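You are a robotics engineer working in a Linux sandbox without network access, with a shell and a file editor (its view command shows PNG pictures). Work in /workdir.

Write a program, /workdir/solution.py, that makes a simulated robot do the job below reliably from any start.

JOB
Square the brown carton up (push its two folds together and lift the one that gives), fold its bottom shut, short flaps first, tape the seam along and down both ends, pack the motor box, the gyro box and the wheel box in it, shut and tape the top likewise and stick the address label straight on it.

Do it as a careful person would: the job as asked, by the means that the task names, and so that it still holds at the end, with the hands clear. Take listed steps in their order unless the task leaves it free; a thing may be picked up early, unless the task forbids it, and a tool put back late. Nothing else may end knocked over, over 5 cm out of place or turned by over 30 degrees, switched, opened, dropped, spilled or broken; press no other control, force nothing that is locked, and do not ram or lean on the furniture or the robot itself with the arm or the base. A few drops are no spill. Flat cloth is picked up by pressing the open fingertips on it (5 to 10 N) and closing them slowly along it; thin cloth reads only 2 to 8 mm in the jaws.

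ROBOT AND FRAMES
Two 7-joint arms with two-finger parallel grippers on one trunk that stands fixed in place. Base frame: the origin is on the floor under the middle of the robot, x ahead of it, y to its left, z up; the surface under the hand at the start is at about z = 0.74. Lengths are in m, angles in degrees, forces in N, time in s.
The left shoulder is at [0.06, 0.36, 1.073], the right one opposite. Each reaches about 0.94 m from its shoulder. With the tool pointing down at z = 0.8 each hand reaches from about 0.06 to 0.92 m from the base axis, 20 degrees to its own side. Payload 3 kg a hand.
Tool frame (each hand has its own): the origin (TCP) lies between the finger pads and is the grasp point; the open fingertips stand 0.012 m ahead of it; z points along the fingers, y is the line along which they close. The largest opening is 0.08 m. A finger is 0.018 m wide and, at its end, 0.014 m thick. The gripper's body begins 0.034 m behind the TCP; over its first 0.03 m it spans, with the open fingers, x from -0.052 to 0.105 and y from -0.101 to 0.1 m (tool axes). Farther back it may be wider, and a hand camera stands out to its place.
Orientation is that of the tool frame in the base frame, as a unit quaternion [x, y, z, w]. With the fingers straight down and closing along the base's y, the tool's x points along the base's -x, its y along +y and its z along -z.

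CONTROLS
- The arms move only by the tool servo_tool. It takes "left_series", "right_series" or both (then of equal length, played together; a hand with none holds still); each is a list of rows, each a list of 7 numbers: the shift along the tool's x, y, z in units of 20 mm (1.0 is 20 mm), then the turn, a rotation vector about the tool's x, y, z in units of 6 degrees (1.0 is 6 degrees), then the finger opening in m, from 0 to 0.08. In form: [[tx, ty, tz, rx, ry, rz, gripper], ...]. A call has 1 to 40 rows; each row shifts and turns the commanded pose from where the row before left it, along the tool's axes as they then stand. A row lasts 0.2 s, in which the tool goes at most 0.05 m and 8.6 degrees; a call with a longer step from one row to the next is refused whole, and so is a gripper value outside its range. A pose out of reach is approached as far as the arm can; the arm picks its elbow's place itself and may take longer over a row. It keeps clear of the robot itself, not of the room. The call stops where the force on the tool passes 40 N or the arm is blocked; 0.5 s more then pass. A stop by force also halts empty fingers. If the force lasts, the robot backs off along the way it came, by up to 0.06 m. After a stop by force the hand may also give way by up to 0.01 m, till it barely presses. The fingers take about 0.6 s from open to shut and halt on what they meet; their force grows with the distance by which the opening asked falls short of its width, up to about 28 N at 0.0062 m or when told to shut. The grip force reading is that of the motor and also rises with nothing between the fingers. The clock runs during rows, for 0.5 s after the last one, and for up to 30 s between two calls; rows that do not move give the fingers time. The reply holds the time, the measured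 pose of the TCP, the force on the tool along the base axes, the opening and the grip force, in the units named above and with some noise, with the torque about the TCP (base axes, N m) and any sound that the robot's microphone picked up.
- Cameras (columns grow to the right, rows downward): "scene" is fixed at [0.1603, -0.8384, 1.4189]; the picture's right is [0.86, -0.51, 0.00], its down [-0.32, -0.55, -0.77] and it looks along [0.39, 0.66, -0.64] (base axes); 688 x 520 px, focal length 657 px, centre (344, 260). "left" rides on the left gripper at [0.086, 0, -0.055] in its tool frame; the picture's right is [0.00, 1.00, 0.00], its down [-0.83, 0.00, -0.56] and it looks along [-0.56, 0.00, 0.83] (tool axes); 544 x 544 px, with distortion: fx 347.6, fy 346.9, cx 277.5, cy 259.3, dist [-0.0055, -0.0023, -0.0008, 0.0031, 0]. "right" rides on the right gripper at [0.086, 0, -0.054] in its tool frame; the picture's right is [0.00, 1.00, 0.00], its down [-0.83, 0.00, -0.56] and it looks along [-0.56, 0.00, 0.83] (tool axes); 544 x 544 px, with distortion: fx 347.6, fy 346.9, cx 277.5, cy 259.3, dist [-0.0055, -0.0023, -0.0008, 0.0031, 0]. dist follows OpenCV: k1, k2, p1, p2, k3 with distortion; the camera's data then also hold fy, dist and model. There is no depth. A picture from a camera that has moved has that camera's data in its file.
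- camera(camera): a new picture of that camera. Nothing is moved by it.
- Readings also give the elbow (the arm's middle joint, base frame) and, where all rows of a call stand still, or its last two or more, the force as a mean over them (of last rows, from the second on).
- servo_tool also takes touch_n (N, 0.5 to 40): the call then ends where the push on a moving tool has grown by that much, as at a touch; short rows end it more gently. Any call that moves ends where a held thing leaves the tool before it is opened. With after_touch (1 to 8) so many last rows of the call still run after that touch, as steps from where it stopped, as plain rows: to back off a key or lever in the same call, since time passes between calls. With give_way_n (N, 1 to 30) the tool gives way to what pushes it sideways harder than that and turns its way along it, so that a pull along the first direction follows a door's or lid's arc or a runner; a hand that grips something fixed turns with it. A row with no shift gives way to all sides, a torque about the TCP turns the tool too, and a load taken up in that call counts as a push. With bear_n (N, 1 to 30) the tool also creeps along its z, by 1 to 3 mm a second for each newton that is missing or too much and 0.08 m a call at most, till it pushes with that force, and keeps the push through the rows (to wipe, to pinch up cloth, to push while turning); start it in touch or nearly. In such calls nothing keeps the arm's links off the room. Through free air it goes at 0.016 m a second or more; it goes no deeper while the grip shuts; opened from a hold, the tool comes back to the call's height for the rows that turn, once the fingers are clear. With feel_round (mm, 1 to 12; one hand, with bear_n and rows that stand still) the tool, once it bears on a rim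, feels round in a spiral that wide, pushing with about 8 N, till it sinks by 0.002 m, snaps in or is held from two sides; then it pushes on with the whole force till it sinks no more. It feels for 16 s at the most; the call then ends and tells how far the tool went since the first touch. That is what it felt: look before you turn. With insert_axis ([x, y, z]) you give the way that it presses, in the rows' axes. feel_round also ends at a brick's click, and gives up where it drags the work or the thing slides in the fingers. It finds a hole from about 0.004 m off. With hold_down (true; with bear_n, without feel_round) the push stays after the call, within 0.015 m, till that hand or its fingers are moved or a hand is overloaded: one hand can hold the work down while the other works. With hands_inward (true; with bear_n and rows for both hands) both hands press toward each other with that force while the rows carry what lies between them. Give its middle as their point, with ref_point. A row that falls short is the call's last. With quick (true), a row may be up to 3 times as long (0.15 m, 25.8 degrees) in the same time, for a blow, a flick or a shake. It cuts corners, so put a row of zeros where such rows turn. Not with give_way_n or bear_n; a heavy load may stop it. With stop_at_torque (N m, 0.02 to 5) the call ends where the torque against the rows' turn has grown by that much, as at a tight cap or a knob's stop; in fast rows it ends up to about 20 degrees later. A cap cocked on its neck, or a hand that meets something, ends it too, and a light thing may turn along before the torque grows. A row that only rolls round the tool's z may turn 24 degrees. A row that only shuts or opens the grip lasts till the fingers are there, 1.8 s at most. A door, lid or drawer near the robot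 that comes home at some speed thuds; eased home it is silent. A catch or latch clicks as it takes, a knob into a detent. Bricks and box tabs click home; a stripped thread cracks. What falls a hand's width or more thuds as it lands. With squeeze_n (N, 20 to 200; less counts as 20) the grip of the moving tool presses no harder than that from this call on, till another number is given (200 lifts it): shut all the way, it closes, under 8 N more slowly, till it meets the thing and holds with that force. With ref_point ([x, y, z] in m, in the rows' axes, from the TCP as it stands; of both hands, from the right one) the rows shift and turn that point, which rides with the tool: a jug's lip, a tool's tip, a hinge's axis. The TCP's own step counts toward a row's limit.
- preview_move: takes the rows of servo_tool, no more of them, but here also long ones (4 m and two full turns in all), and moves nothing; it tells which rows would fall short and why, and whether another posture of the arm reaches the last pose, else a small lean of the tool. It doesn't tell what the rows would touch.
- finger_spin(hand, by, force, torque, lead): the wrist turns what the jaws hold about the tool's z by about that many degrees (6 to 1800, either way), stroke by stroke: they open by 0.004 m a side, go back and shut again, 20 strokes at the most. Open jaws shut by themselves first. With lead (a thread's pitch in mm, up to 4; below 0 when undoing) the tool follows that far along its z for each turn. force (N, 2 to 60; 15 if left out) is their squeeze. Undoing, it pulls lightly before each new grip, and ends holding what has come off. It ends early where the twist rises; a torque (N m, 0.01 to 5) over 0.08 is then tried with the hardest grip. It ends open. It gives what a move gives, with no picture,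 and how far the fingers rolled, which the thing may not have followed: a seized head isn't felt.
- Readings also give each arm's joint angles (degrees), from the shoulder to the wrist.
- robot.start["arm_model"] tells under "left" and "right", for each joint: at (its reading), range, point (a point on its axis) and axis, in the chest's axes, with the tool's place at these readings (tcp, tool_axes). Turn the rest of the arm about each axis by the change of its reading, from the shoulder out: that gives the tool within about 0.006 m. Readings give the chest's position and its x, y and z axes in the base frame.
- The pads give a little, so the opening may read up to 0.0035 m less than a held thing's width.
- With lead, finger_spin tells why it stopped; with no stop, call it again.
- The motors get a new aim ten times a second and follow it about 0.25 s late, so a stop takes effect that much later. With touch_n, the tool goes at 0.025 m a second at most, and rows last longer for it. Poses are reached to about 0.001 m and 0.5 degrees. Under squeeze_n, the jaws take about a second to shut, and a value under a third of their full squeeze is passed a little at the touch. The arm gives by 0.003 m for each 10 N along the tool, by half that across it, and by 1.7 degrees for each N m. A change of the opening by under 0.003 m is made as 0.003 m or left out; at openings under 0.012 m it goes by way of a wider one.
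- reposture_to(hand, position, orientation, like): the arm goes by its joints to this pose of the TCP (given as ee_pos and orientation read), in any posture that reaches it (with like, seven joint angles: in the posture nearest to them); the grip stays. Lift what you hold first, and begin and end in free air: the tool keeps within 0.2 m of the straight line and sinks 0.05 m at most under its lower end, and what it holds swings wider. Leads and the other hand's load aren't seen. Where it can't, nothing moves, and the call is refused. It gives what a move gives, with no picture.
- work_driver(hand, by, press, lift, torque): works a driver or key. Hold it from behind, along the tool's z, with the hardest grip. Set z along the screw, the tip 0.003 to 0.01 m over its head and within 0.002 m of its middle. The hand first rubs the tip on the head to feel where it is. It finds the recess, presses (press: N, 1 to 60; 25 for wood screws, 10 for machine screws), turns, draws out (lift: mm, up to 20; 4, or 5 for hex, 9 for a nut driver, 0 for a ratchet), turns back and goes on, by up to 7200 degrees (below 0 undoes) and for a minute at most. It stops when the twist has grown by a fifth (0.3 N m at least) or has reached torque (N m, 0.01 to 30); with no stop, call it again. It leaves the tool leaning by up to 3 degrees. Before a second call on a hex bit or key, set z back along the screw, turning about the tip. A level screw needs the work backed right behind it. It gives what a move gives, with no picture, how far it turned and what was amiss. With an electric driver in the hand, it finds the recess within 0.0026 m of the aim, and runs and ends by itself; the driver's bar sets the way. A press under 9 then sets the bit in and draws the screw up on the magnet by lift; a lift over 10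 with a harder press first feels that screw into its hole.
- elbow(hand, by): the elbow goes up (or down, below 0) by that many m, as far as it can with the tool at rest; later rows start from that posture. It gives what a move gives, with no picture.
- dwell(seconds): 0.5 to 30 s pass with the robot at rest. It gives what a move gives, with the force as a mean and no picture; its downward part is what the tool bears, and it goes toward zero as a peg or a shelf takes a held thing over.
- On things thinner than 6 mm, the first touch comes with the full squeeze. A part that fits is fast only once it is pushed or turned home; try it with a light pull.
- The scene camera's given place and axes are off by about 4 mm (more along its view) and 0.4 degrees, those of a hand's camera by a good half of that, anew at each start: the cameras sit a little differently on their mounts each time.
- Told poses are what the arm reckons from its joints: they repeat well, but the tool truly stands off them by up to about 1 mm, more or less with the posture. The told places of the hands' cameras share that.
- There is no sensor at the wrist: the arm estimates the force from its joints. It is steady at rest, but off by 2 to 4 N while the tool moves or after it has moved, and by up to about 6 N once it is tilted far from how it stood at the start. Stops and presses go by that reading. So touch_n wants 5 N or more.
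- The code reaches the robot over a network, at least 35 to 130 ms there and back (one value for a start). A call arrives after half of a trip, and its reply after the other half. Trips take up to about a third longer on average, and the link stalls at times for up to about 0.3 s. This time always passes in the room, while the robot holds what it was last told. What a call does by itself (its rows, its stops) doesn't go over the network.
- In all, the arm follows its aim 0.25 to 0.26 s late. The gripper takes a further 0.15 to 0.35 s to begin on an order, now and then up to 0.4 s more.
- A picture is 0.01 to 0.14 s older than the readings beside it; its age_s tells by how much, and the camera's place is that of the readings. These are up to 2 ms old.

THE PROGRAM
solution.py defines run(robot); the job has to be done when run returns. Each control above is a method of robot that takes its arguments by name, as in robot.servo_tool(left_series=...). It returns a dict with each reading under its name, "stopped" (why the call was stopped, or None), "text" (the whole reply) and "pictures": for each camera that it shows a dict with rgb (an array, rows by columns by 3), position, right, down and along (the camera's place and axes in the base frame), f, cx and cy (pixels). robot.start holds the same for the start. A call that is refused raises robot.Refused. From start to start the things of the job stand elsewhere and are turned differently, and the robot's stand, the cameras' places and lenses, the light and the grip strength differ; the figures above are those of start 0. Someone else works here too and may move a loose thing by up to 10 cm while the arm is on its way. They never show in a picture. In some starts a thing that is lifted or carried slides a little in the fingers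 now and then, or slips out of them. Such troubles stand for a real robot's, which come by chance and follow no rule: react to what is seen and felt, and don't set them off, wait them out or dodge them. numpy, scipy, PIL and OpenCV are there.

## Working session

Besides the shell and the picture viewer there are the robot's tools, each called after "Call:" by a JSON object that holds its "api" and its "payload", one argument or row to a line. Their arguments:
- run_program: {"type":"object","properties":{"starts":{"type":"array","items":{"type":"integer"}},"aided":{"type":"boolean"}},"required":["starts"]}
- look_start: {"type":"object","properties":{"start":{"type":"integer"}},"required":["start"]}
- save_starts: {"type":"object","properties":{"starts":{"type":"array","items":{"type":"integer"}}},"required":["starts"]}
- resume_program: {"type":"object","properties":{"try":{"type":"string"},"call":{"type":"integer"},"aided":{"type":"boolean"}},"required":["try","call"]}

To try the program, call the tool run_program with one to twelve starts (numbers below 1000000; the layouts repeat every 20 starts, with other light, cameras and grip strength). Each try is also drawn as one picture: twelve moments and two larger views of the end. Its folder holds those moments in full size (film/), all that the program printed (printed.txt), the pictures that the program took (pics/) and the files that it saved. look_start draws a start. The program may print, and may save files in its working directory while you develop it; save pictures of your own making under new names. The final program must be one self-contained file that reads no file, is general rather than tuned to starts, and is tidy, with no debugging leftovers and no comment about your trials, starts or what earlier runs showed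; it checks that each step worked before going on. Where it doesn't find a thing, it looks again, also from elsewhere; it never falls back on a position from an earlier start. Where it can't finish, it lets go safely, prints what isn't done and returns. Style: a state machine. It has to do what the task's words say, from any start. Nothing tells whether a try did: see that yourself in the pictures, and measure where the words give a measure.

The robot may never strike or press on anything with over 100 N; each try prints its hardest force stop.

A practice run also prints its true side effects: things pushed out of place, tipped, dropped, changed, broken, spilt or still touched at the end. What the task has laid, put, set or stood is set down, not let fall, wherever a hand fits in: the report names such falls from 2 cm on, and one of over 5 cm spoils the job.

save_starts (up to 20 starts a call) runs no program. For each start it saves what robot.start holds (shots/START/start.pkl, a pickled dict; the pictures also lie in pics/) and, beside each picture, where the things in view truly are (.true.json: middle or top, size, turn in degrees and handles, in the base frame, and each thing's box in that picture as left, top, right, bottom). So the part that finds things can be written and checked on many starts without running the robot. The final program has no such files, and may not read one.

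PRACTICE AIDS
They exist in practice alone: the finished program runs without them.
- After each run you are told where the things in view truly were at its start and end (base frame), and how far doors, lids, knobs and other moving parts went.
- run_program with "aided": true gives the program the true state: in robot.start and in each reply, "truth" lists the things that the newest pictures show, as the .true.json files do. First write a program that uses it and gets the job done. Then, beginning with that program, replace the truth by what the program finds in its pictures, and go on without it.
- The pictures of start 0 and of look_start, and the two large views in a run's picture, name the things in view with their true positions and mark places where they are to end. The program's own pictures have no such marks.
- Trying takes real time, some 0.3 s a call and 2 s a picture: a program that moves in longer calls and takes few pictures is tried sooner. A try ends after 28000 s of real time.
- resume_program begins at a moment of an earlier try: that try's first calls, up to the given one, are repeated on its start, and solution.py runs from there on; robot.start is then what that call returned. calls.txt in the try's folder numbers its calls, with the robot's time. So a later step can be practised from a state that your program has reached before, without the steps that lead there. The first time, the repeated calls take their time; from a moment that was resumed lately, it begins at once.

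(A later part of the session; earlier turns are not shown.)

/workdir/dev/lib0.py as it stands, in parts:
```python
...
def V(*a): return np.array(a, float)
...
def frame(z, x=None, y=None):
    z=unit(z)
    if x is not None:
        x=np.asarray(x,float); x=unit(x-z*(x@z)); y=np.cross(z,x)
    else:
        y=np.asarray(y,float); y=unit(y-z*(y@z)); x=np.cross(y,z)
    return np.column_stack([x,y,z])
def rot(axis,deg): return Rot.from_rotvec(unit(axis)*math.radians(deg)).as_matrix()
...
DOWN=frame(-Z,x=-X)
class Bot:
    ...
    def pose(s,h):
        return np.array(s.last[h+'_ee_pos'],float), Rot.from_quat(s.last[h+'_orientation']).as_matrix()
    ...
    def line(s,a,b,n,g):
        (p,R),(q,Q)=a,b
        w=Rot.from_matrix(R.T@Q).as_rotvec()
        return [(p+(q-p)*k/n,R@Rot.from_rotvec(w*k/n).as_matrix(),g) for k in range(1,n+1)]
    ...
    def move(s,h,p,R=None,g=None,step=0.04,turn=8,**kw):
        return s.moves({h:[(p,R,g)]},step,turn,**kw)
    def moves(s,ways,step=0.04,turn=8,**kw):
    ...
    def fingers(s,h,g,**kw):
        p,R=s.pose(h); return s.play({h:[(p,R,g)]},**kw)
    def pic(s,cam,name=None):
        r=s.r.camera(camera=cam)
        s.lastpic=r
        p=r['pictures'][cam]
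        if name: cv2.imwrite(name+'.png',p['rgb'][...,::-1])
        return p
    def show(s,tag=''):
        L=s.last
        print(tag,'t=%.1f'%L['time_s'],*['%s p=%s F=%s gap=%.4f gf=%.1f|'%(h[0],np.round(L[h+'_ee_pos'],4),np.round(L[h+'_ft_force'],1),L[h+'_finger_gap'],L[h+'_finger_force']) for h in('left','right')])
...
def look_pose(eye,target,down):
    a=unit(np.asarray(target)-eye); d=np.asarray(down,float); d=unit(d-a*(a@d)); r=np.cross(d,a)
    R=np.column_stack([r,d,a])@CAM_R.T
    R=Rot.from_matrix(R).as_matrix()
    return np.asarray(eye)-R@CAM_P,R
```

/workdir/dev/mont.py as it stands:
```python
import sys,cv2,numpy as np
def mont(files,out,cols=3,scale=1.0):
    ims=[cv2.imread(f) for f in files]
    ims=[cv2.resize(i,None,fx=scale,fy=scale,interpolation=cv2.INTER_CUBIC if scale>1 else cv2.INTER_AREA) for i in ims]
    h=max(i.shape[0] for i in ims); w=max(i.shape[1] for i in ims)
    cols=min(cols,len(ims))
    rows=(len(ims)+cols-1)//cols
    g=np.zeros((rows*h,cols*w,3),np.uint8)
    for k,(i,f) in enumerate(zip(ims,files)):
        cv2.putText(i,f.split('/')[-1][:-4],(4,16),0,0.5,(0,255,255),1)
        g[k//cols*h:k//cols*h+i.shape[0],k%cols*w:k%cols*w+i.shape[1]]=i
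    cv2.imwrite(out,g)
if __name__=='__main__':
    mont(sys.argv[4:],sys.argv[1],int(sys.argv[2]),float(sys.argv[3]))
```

View /workdir/tmp/m.png

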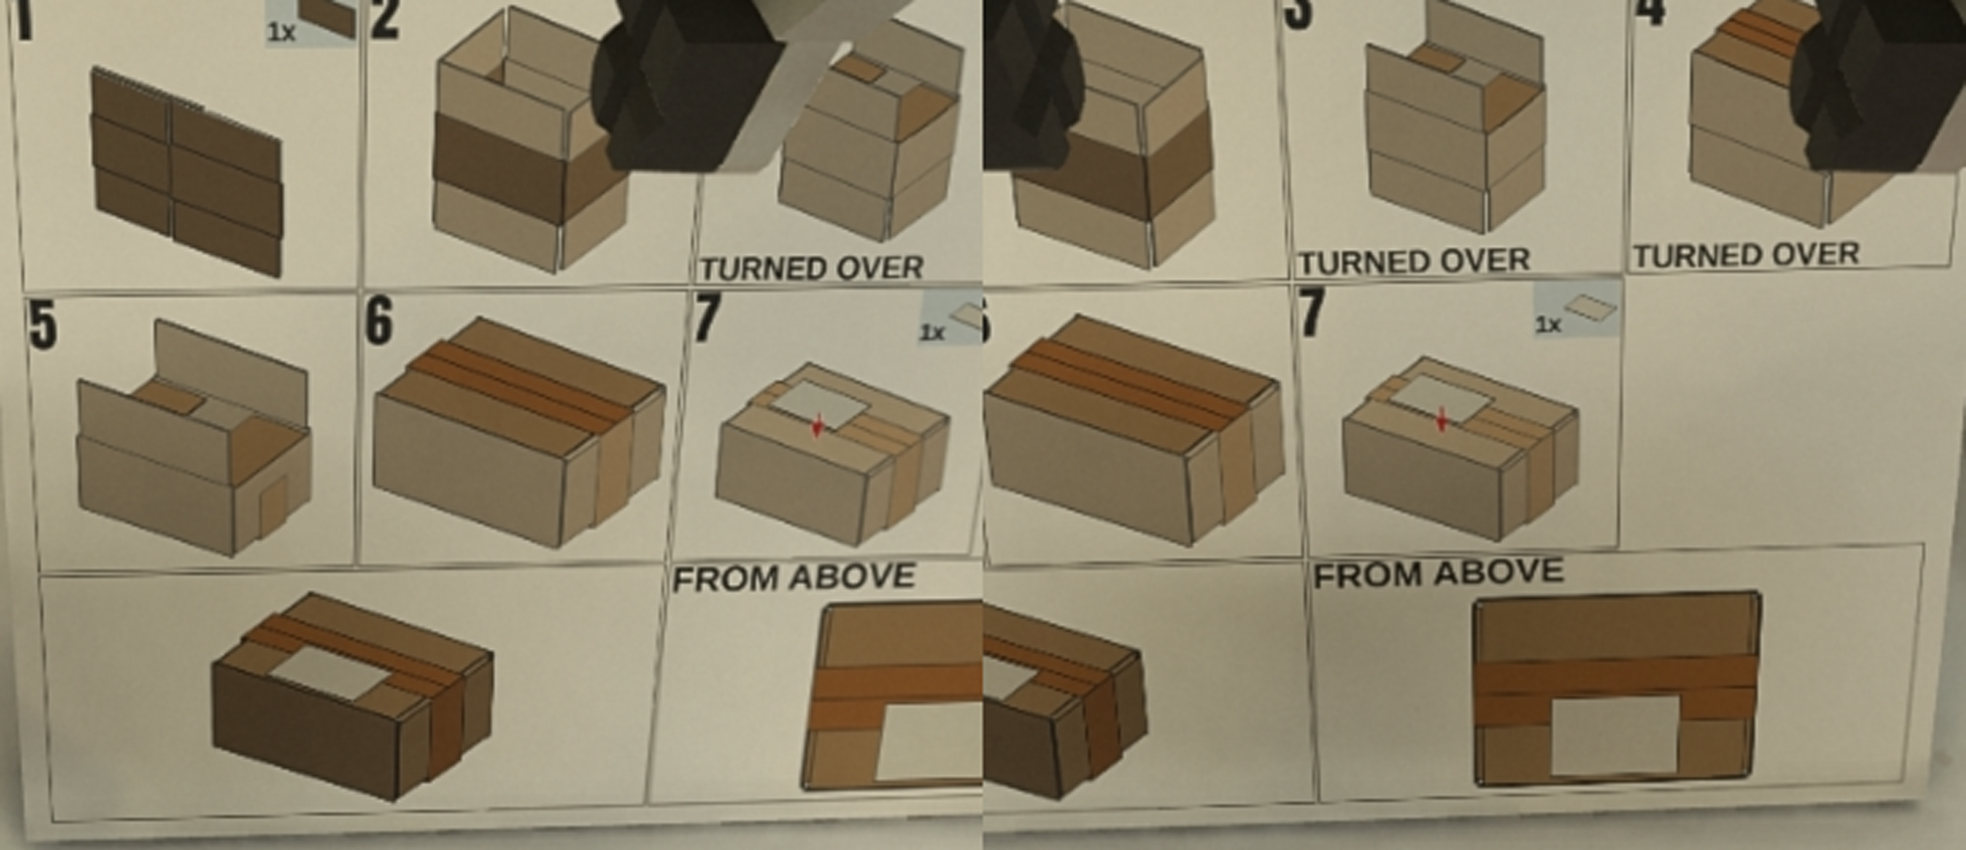

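View /workdir/tmp/m2.png

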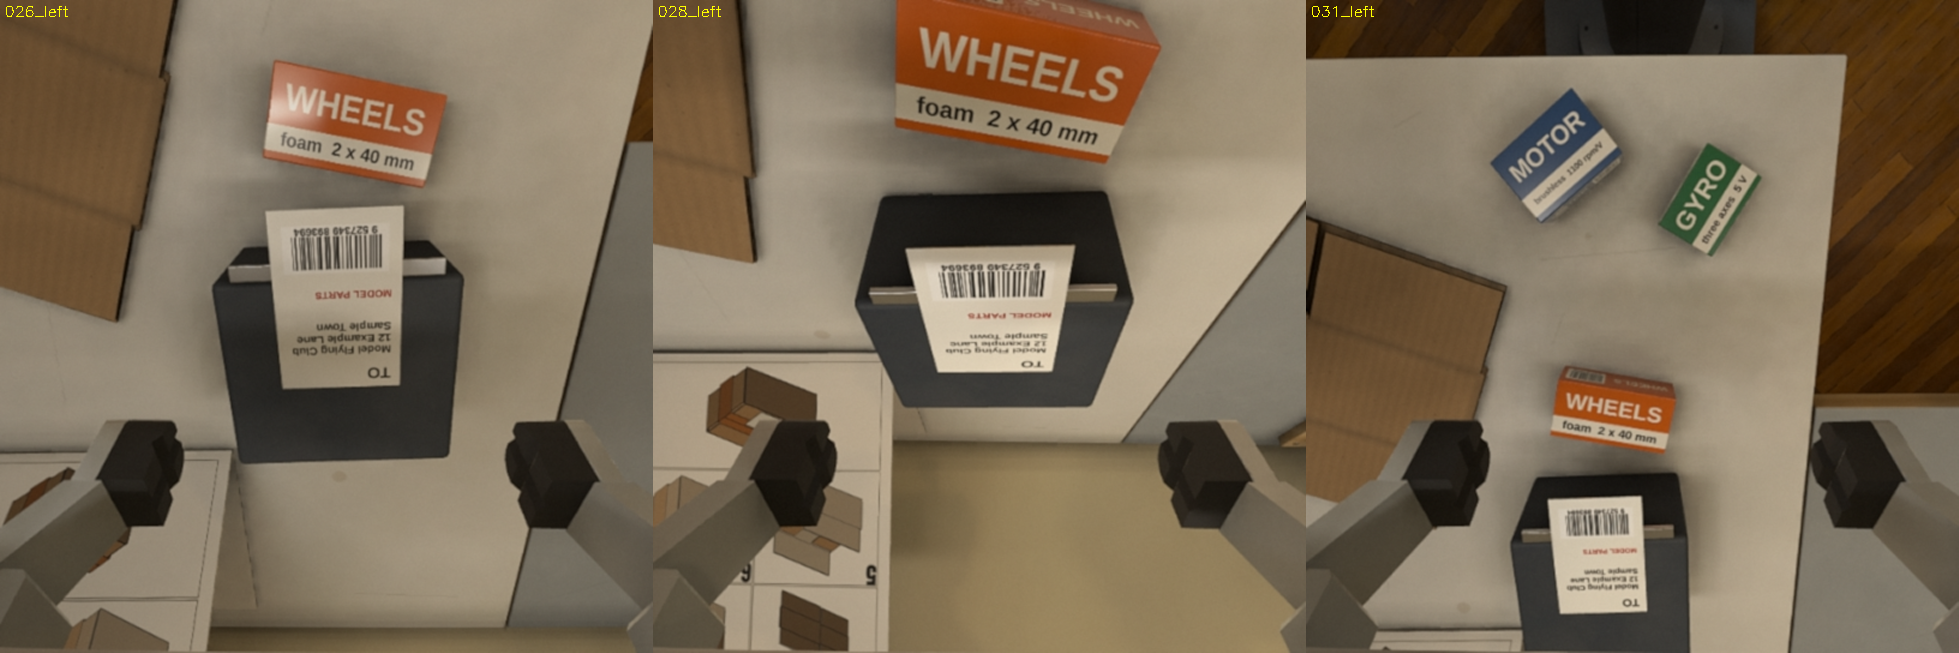

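```bash
cd /workdir && cat > dev/vis.py <<'EOF'
import json,cv2,numpy as np
def load(path):
    path=path[:-4] if path.endswith('.png') else path
    c=json.load(open(path+'.json'))
    c={k:(np.array(v) if isinstance(v,list) else v) for k,v in c.items()}
    c['rgb']=cv2.imread(path+'.png')[...,::-1].copy()
    return c
def KD(c):
    return np.array([[c['f'],0,c['cx']],[0,c.get('fy',c['f']),c['cy']],[0,0,1.]]), np.array(c.get('dist',np.zeros(5)),float)
def axes(c): return np.array([c['right'],c['down'],c['along']],float)
def project(c,P):
    P=np.asarray(P,float); q=(P.reshape(-1,3)-c['position'])@axes(c).T
    K,D=KD(c); x=q[:,0]/q[:,2]; y=q[:,1]/q[:,2]; r2=np.minimum(x*x+y*y,4); k=1+D[0]*r2+D[1]*r2*r2+D[4]*r2**3
    xd=x*k+2*D[2]*x*y+D[3]*(r2+2*x*x); yd=y*k+D[2]*(r2+2*y*y)+2*D[3]*x*y
    return np.stack([K[0,0]*xd+K[0,2],K[1,1]*yd+K[1,2]],-1).reshape(P.shape[:-1]+(2,))
def ray(c,uv):
    K,D=KD(c); n=cv2.undistortPoints(np.asarray(uv,float).reshape(-1,1,2),K,D).reshape(-1,2)
    d=np.c_[n,np.ones(len(n))]@axes(c); return d/np.linalg.norm(d,axis=1,keepdims=True)
def onz(c,uv,z):
    d=ray(c,uv); return c['position']+d*((z-c['position'][2])/d[:,2:])
def tri(obs):
    A=np.zeros((3,3)); b=np.zeros(3)
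    for c,uv in obs:
        d=ray(c,uv)[0]; M=np.eye(3)-np.outer(d,d); A+=M; b+=M@c['position']
    return np.linalg.solve(A,b)
def ortho(c,o,ex,ey,nx,ny,res):
    u,v=np.meshgrid(np.arange(nx),np.arange(ny))
    P=np.asarray(o)+u[...,None]*res*np.asarray(ex)+v[...,None]*res*np.asarray(ey)
    uv=project(c,P).astype(np.float32)
    return cv2.remap(c['rgb'],uv[...,0],uv[...,1],cv2.INTER_CUBIC)
def grid(im,res,o2,step=0.02,sx=1,sy=-1):
    im=im.copy(); h,w=im.shape[:2]
    for k in range(-100,100):
        x=k*step; u=int(round((x-o2[0])/res*sx))
        if 0<=u<w: cv2.line(im,(u,0),(u,h),(0,200,255),1); cv2.putText(im,'%.2f'%x,(u+1,10),0,0.35,(255,255,0),1)
        v=int(round((x-o2[1])/res*sy))
        if 0<=v<h: cv2.line(im,(0,v),(w,v),(0,200,255),1); cv2.putText(im,'%.2f'%x,(0,v-1),0,0.35,(255,255,0),1)
    return im
def save(n,im): cv2.imwrite(n,im[...,::-1])
EOF
python3 -c "
import sys; sys.path.insert(0,'dev')
from vis import *
d='runs/002_start0/pics/'
c12,c15,c17,c19,c22,c10=[load(d+n+'_right') for n in ['012','015','017','019','022','010']]
o=lambda x,y,k:((x-k%3*653)/1.2,(y-k//3*653)/1.2)
print('hub',tri([(c12,o(1030,514,1)),(c15,o(1664,398,2)),(c19,o(950,1039,4)),(c22,o(1706,1025,5))]))
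print('roller top',tri([(c19,o(896,1150,4)),(c22,o(1611,1245,5))]))
print('handle end',tri([(c12,o(1003,145,1)),(c17,o(358,915,3)),(c10,o(64,258,0))]))
print('handle front',tri([(c12,o(987,386,1)),(c17,o(333,1193,3)),(c15,o(1591,210,2)),(c19,o(945,900,4))]))
print('plate corner',tri([(c12,o(1053,351,1)),(c17,o(411,1115,3)),(c15,o(1690,187,2)),(c19,o(1056,879,4))]))
ims=[grid(ortho(c,(0.28,-0.44,z),(1,0,0),(0,-1,0),900,400,0.0004),0.0004,(0.28,-0.44)) for c,z in[(c12,0.785),(c22,0.792)]]
save('tmp/m.png',np.vstack(ims))
"
```

```text
hub [ 0.57870257 -0.52712087  0.79914156]
roller top [ 0.67855423 -0.59282644  0.7948212 ]
handle end [ 0.38939828 -0.54110478  0.77923854]
handle front [ 0.5150036  -0.54956315  0.78270778]
plate corner [ 0.50419587 -0.5076132   0.74324583]
```

View /workdir/tmp/m.png

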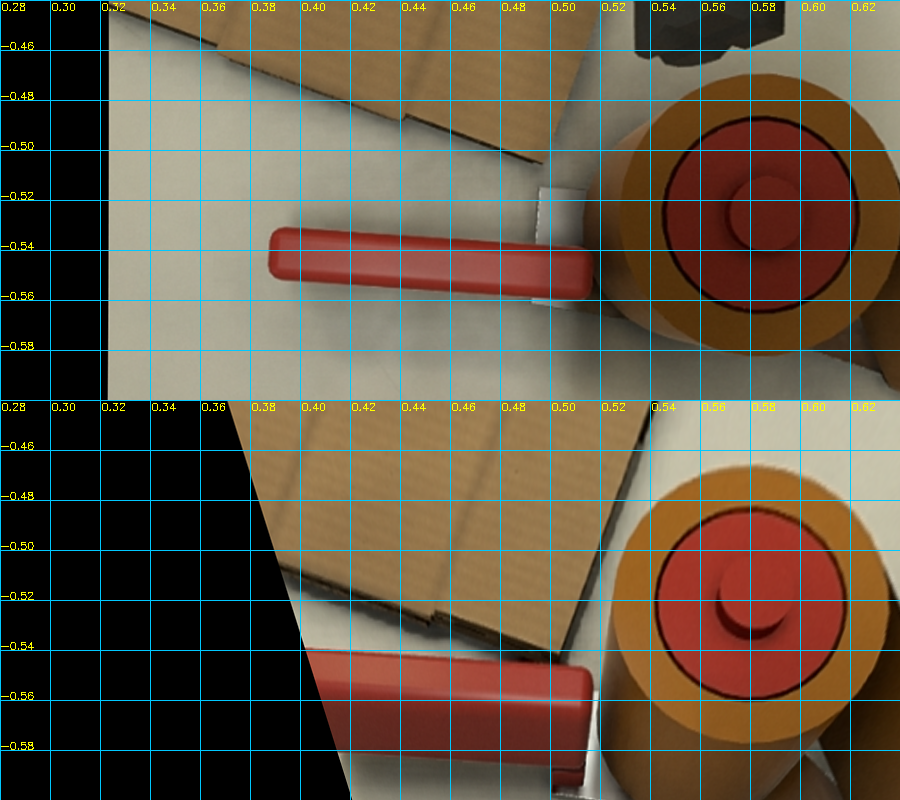

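```bash
cd /workdir && cat > dev/e2.py <<'EOF'
def run(robot):
    b=Bot(robot)
    R=rot(Z,-3.8)@DOWN
    g=V(0.49,-0.548,0.768)
    b.move('right',g+0.1*Z,R,0.05)
    r=robot.dwell(seconds=1); print(r['right_ft_force'],r['right_ft_torque'])
    b.move('right',g,R,step=0.02); b.show('at')
    b.fingers('right',0); b.show('grip')
    b.move('right',g+0.1*Z,R,step=0.02); b.show('lift')
    r=robot.dwell(seconds=1); print(r['right_ft_force'],r['right_ft_torque'])
    b.pic('right')
    # carry head to the middle
    R2=rot(Z,90)@DOWN
    g2=V(0.45,-0.28,0.95)
    b.move('right',V(0.42,-0.45,0.95),R)
    b.move('right',g2,R2); b.show('shown')
    print(b.last['text'])
    head=g2+V(0.03,0.19,0)
    b.move('left',V(0.45,0.2,1.1))
    for eye,dn in [(V(-0.0,0.03,0.17),V(0,-1,0)),(V(-0.0,0.12,0.10),V(0,-1,0)),(V(-0.09,0.10,0.08),V(0,0,1)),(V(-0.10,0.10,0.0),V(0,0,1)),(V(0.0,0.15,0.0),V(0,0,1)),(V(0.1,0.12,0.02),V(0,0,1))]:
        p,Rr=look_pose(head+eye,head,dn)
        print(p,Rr)
        try:
            b.last=robot.reposture_to(hand='left',position=list(p+V(0,0.1,0.05)),orientation=list(Rot.from_matrix(Rr).as_quat()))
        except robot.Refused as e:
            print(e); continue
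        b.move('left',p,Rr); b.show('look'); b.pic('left')
        b.move('left',p+V(0,0.1,0.05),Rr)
EOF
cat dev/lib0.py dev/e2.py > solution.py
```

```text
(no output)
```

Call:
{"api": "run_program", "payload": {
  "starts": [0]
}}

```text
start 0: the program ran to its end; ended at 46 s after 34 calls; force stops 0; side effects: parcel gun is still touched; picture: runs/003_start0/film.png
truly, at the start (base frame, m): brown carton middle [0.479, -0.247, 0.742], turned -110.0 degrees; motor box middle [0.318, -0.075, 0.758], turned 129.0 degrees; brown carton inside top [0.443, -0.234, 0.811], turned -110.0 degrees; gyro box middle [0.344, 0.023, 0.753], turned 149.0 degrees; wheel box middle [0.497, -0.043, 0.755], turned 80.0 degrees; address label middle [0.575, -0.051, 0.815], turned -88.0 degrees; label feeder middle [0.613, -0.05, 0.777], turned -88.0 degrees; brown carton back wall middle [0.432, -0.374, 0.75], turned to 178.0 degrees (shut 90.0, open 0.0); brown carton back top flap middle [0.507, -0.401, 0.75], turned to 0.0 degrees (shut 90.0, open 0.0); brown carton right wall middle [0.423, -0.4, 0.744], turned to 2.0 degrees (shut 90.0, open 0.0); brown carton right top flap middle [0.494, -0.426, 0.744], turned to -0.0 degrees (shut 90.0, open 0.0); brown carton back bottom flap middle [0.358, -0.347, 0.75], turned to 0.0 degrees (shut 90.0, open 0.0); brown carton right bottom flap middle [0.352, -0.374, 0.744], turned to -0.0 degrees (shut 90.0, open 0.0); brown carton front top flap middle [0.553, -0.274, 0.742], turned to 0.0 degrees (shut 90.0, open 0.0); brown carton left wall middle [0.488, -0.221, 0.748], turned to 2.0 degrees (shut 90.0, open 0.0); brown carton left top flap middle [0.559, -0.247, 0.748], turned to 0.0 degrees (shut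 90.0, open 0.0)
truly, at the end (base frame, m): motor box middle [0.318, -0.075, 0.758], turned 129.0 degrees; brown carton inside top [0.443, -0.234, 0.811], turned -110.0 degrees; gyro box middle [0.344, 0.023, 0.753], turned 149.0 degrees; wheel box middle [0.497, -0.043, 0.755], turned 80.0 degrees; address label middle [0.575, -0.051, 0.815], turned -88.0 degrees; red tape gun middle [0.432, -0.228, 0.947], turned 90.0 degrees; brown carton left wall middle [0.488, -0.221, 0.748], turned to 2.0 degrees (shut 90.0, open 0.0); brown carton back wall middle [0.432, -0.374, 0.75], turned to 178.0 degrees (shut 90.0, open 0.0); brown carton front bottom flap middle [0.404, -0.22, 0.742], turned to 0.0 degrees (shut 90.0, open 0.0); brown carton left bottom flap middle [0.418, -0.195, 0.748], turned to 0.0 degrees (shut 90.0, open 0.0); brown carton back bottom flap middle [0.358, -0.347, 0.75], turned to 0.0 degrees (shut 90.0, open 0.0); brown carton left top flap middle [0.559, -0.247, 0.748], turned to 0.0 degrees (shut 90.0, open 0.0); brown carton front top flap middle [0.553, -0.274, 0.742], turned to 0.0 degrees (shut 90.0, open 0.0); brown carton right wall middle [0.423, -0.4, 0.744], turned to 2.0 degrees (shut 90.0, open 0.0); brown carton back top flap middle [0.507, -0.401, 0.75], turned to 0.0 degrees (shut 90.0, open 0.0); brown carton right bottom flap middle [0.352, -0.374, 0.744], turned to -0.0 degrees (shut 90.0, open 0.0)
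truly, parts that move: brown carton back wall turns from 90 (shut) to 0 (open) degrees: 178 at the start, 178 to 178 on the way, 178 at the end; brown carton back top flap turns from 90 (shut) to 0 (open) degrees: 0 at the start, 0 to 0 on the way, 0 at the end; brown carton right wall turns from 90 (shut) to 0 (open) degrees: 2 at the start, 2 to 2 on the way, 2 at the end; brown carton right top flap turns from 90 (shut) to 0 (open) degrees: -0 at the start, -0 to -0 on the way, -0 at the end; brown carton back bottom flap turns from 90 (shut) to 0 (open) degrees: 0 at the start, 0 to 0 on the way, 0 at the end; brown carton right bottom flap turns from 90 (shut) to 0 (open) degrees: -0 at the start, -0 to -0 on the way, -0 at the end; brown carton front top flap turns from 90 (shut) to 0 (open) degrees: 0 at the start, 0 to 0 on the way, 0 at the end; brown carton left wall turns from 90 (shut) to 0 (open) degrees: 2 at the start, 2 to 2 on the way, 2 at the end
01]
right_orientation: [-0.706, 0.708, 0.002, 0.002]
right_ft_force: [0.4, -2.1, -2.2]
right_ft_torque: [-0.25, 0.1, 0.21]
right_finger_gap: 0.0219
right_finger_force: 28.4
right_joint angles: [19.0, -14.7, -7.8, 154.9, -2.6, 39.7, -76.5]
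right_elbow: [0.062, -0.3711, 1.3989]
right joints allow a turn about the tool's z of: [240.0, -140.0]
chest position: [0.0003, 0.0001, 1.0731]
chest axes: [[1.0, 0.0, -0.0001], [0.0, 1.0, 0.0], [0.0001, 0.0, 1.0]]
[ 0.48       -0.11602906  1.03466686] [[ 4.85722573e-17  1.00000000e+00 -2.22044605e-16]
 [ 9.12755174e-01  4.85722573e-17  4.08507027e-01]
 [ 4.08507027e-01 -2.22044605e-16 -9.12755174e-01]]
look t=22.0 l p=[ 0.4818 -0.1154  1.0348] F=[ 0.1 -0.1  0.7] gap=0.0800 gf=0.0| r p=[ 0.4493 -0.2801  0.9498] F=[ 1.4 -1.7 -2.4] gap=0.0219 gf=28.2|
[ 0.48       -0.06786684  1.02096413] [[ 2.01227923e-16  1.00000000e+00  2.22044605e-16]
 [ 9.60898295e-01 -1.31838984e-16 -2.76901547e-01]
 [-2.76901547e-01  2.77555756e-16 -9.60898295e-01]]
look t=26.4 l p=[ 0.4798 -0.068   1.0212] F=[-0.5 -1.3  0.2] gap=0.0800 gf=0.2| r p=[ 0.4493 -0.2805  0.9508] F=[ 3.3 -1.1 -2.1] gap=0.0219 gf=28.0|
[ 0.45771263 -0.06523625  1.01675211] [[-6.05576848e-01  7.43294146e-01  2.84236686e-01]
 [ 6.72863164e-01  6.68964732e-01 -3.15818540e-01]
 [-4.24890391e-01  5.55111512e-17 -9.05244804e-01]]
look t=30.7 l p=[ 0.4575 -0.0651  1.0175] F=[-0.7  0.   1. ] gap=0.0800 gf=0.0| r p=[ 0.4494 -0.2808  0.9506] F=[ 0.4 -2.  -4.4] gap=0.0219 gf=27.8|
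[ 0.44630661 -0.05630661  0.99034685] [[-3.96626423e-01  7.07106781e-01  5.85395149e-01]
 [ 3.96626423e-01  7.07106781e-01 -5.85395149e-01]
 [-8.27873759e-01 -1.66533454e-16 -5.60914467e-01]]
look t=36.1 l p=[ 0.4473 -0.0553  0.9903] F=[-0.4  1.4  0.1] gap=0.0800 gf=0.1| r p=[ 0.4494 -0.2805  0.9508] F=[ 1.9 -0.4 -3.8] gap=0.0219 gf=28.0|
[ 0.48       -0.0337717   0.99034685] [[ 6.93889390e-17  1.00000000e+00  1.11022302e-16]
 [ 5.60914467e-01  6.93889390e-17 -8.27873759e-01]
 [-8.27873759e-01  1.11022302e-16 -5.60914467e-01]]
look t=40.6 l p=[ 0.4792 -0.0331  0.9903] F=[-3.7  1.1 -0.7] gap=0.0800 gf=0.1| r p=[ 0.449  -0.2803  0.9508] F=[-1.1 -1.1 -2.8] gap=0.0219 gf=27.9|
[ 0.51717457 -0.04539052  0.99811113] [[ 4.23490077e-01  7.68221280e-01 -4.80096053e-01]
 [ 5.08188092e-01 -6.40184400e-01 -5.76115264e-01]
 [-7.49934009e-01 -5.55111512e-17 -6.61512647e-01]]
look t=44.8 l p=[ 0.5168 -0.0452  0.9982] F=[-1.4  0.2  0.5] gap=0.0800 gf=0.1| r p=[ 0.449  -0.2804  0.9504] F=[-1.2 -0.7 -3.3] gap=0.0219 gf=27.6|
```

```bash
cd /workdir && head -6 runs/003_start0/printed.txt | cut -c1-200; python3 dev/mont.py tmp/m.png 3 1.2 $(ls runs/003_start0/pics/*left.png | sed -n 2,7p)
```

```text
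[0.6, -0.3, 0.9] [-0.08, 0.17, 0.11]
at t=5.2 l p=[0.4798 0.0747 0.9903] F=[ 0.4 -1.6  1.2] gap=0.0800 gf=0.0| r p=[ 0.4904 -0.5489  0.7678] F=[-1.3 -1.1  3.5] gap=0.0500 gf=0.1|
grip t=6.8 l p=[0.4799 0.0745 0.9902] F=[ 0.6 -1.9  1.9] gap=0.0800 gf=0.1| r p=[ 0.4904 -0.5487  0.7678] F=[-1.2 -0.3  2.8] gap=0.0220 gf=28.3|
lift t=8.8 l p=[0.4799 0.0744 0.9902] F=[-0.4 -1.5 -0.2] gap=0.0800 gf=0.0| r p=[ 0.4895 -0.5483  0.8678] F=[-0.8 -3.2 -2.1] gap=0.0219 gf=27.7|
[-0.1, -2.6, -2.3] [0.13, 0.51, 0.15]
shown t=16.4 l p=[0.4799 0.0745 0.9902] F=[ 0.7 -3.   0.3] gap=0.0800 gf=0.1| r p=[ 0.4491 -0.2798  0.9501] F=[ 0.4 -2.1 -2.2] gap=0.0219 gf=28.4|
```

View /workdir/tmp/m.png

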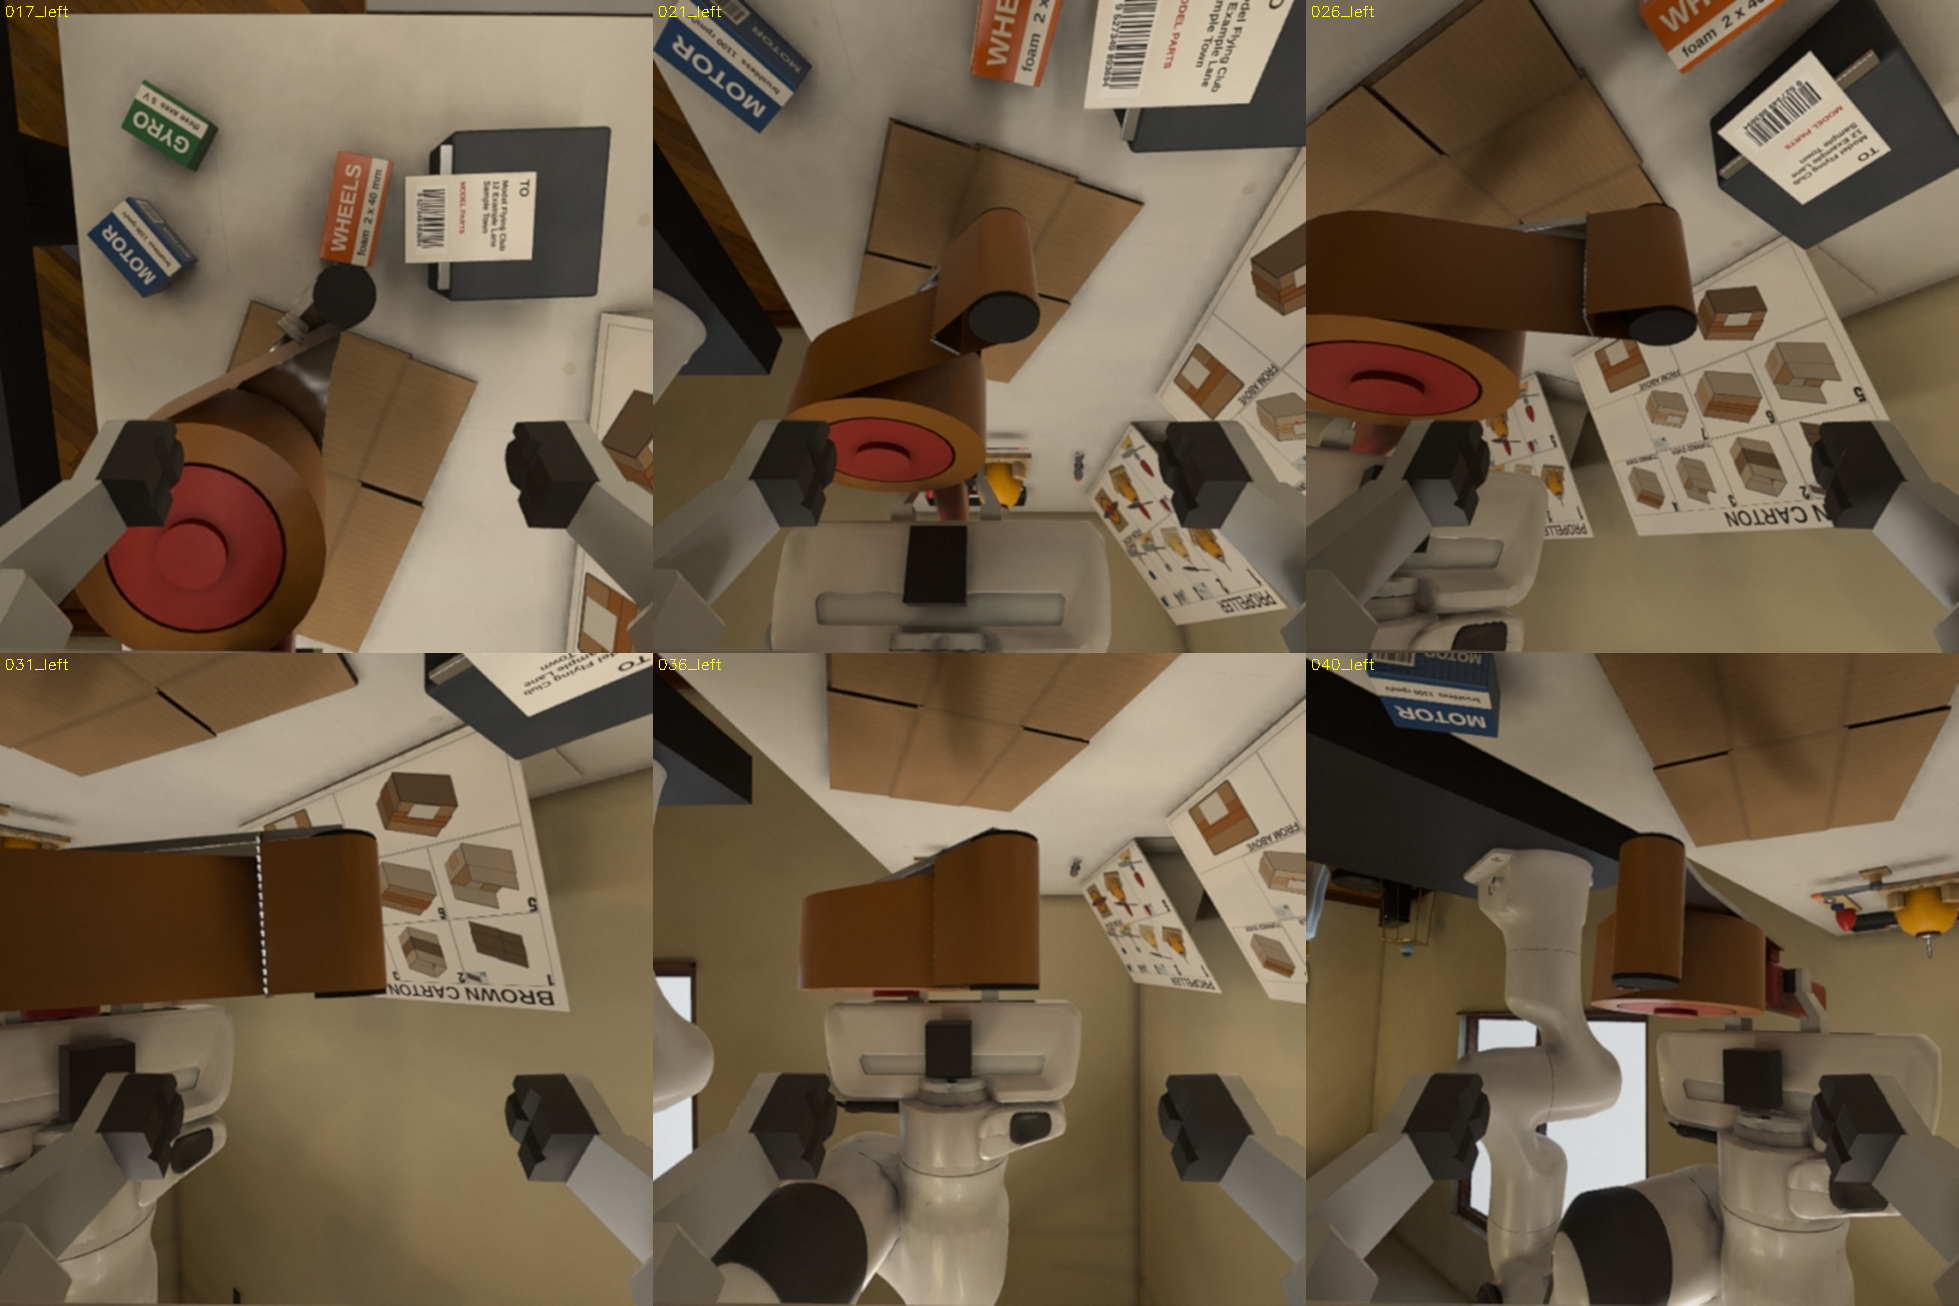

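```bash
cd /workdir && python3 -c "
import sys; sys.path.insert(0,'dev')
from vis import *
d='runs/003_start0/pics/'
C=[load(d+n+'_left') for n in ['017','021','026','031','036','040']]
o=lambda x,y,k:(C[k],((x-k%3*653+0.5)/1.2-0.5,(y-k//3*653+0.5)/1.2-0.5))
g=np.array([0.4493,-0.2803,0.9505])
def G(p): q=p-g; return np.round([q[1],-q[0],q[2]],4)
print('roller top',G(tri([o(344,294,0),o(1004,317,1),o(1662,326,2),o(1645,982,5)])))
print('hub top',G(tri([o(191,555,0),o(884,463,1),o(1386,391,2)])))
print('blade top',G(tri([o(270,350,0),o(934,341,1),o(1586,335,2),o(266,995,3),o(933,985,4)])))
print('blade bot',G(tri([o(283,322,0),o(938,268,1),o(1587,214,2),o(258,838,3),o(935,851,4)])))
ims=[grid(ortho(C[k],(0.35,-0.04,z),(1,0,0),(0,-1,0),800,800,0.0002),0.0002,(0.35,-0.04),0.01) for k,z in[(0,0.975),(1,0.975)]]
save('tmp/m.png',np.hstack(ims))
"
```

```text
roller top [ 0.197  -0.0366  0.0077]
hub top [0.0909 0.0255 0.0199]
blade top [ 0.1798 -0.0107  0.0099]
blade bot [ 0.1778 -0.0091 -0.0414]
```

View /workdir/tmp/m.png

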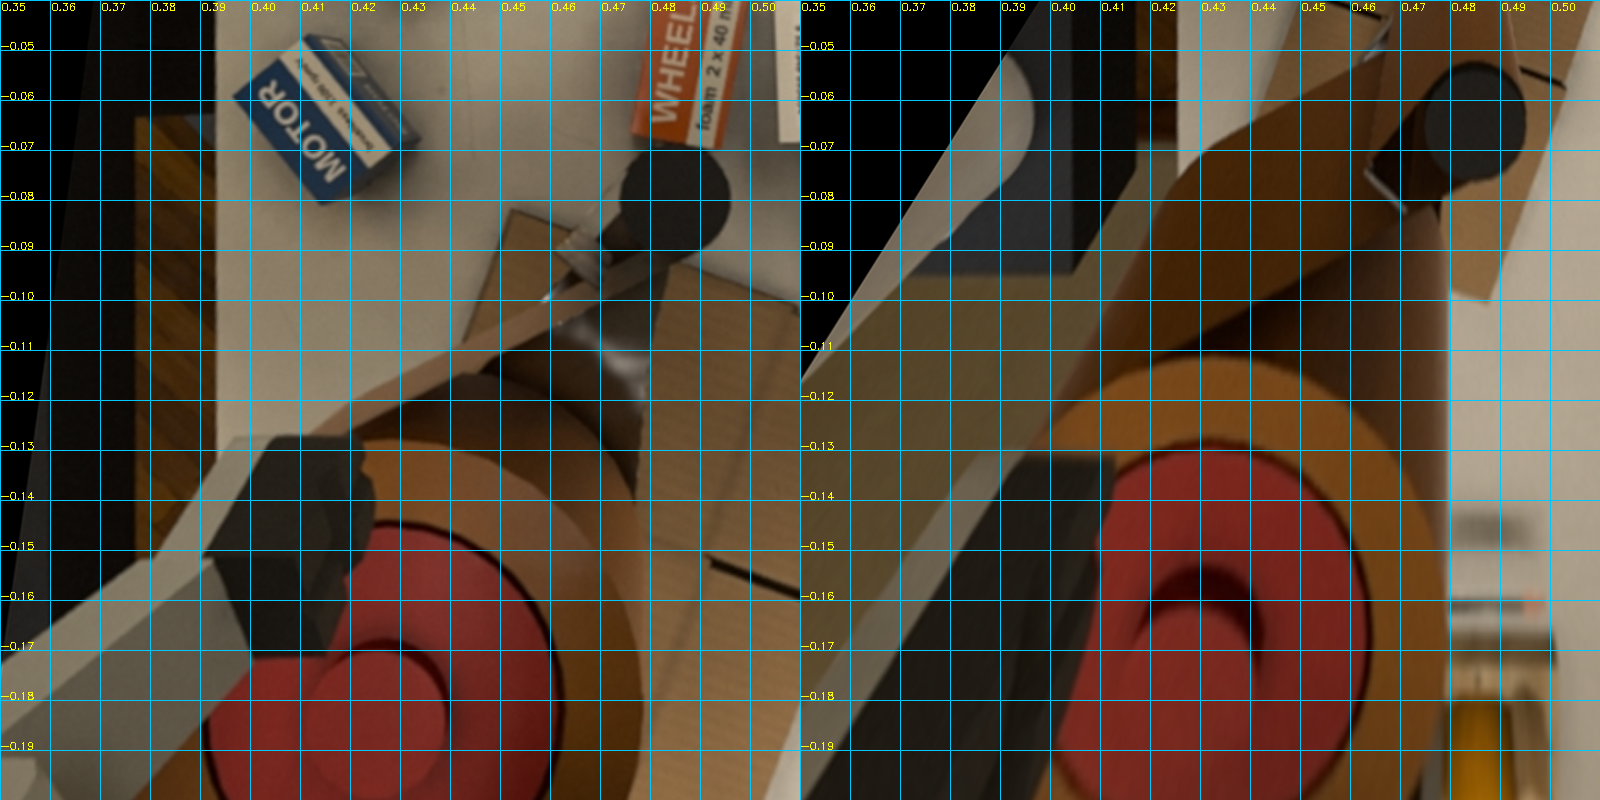

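```bash
cd /workdir && cat >> dev/lib0.py <<'EOF'
def truth(b,cam='scene',quiet=False):
    b.pic(cam)
    T={t['name'].replace('brown carton','C').strip():t for t in b.lastpic.get('truth',[])}
    if not quiet:
        s=''
        for n,t in T.items():
            if n.startswith('C ') and 'now' in t: s+=' %s=%g'%(''.join(w[0] for w in n.split()[1:]),t['now'])
        if 'C' in T: s+=' | C %s yaw %s tilt %s'%(T['C']['centre'],T['C']['yaw'],T['C']['tilt'])
        print('   truth'+s)
    return T
EOF
cat > dev/e3.py <<'EOF'
def run(robot):
    b=Bot(robot)
    o=V(0.498,-0.112,0.74); ex=rot(Z,-95)@X; ey=np.cross(Z,ex)
    P=lambda s,h,w=0:o+ex*s+Z*h+ey*w
    def tool(d,tilt): # leaning back from push direction d; camera outside
        z=-Z*math.cos(math.radians(tilt))+d*math.sin(math.radians(tilt))
        return frame(z,x=-d)
    def tcp(corner,R): return corner-R@V(-0.009,0,0.012)
    RL=tool(ex,25); RR=tool(-ex,15)
    pl=tcp(P(-0.105,0.0095),RL); pr=tcp(P(0.245,0.0065),RR)
    b.moves({'left':[(pl+0.1*Z,RL,0.04)],'right':[(pr+0.1*Z,RR,0.04)]}); b.show('above')
    b.moves({'left':[(pl,RL,0.04)],'right':[(pr,RR,0.04)]},step=0.02); b.show('down')
    b.pic('left'); b.pic('right'); truth(b)
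    b.move('right',pr-ex*0.04,RR,step=0.003,touch_n=10); b.show('touch')
    truth(b)
    p0,_=b.pose('right'); c0=p0+RR@V(-0.009,0,0.012)
    s0=(c0-o)@ex; print('contact',s0,c0[2]-0.74)
    piv=P(s0-0.137,0.003)
    last=0
    for a in [5,10,20,30,45,60,75,90]:
        way=[]
        for t in np.arange(last+2.5,a+0.1,2.5):
            r=0.137-0.002-0.02*min(1,max(0,(t-10)/40))
            c=piv+r*(ex*math.cos(math.radians(t))+Z*math.sin(math.radians(t)))+0.003*Z
            R=tool(-ex,15+min(t,30))
            way.append((tcp(c,R),R,None))
        last=a
        b.moves({'right':way}); b.show('a=%d'%a); truth(b)
    p,R=b.pose('right')
    b.move('right',p+ex*0.06,R,step=0.01); b.show('off'); truth(b)
    robot.dwell(seconds=3); truth(b)
EOF
cat dev/lib0.py dev/e3.py > solution.py
```

```text
(no output)
```

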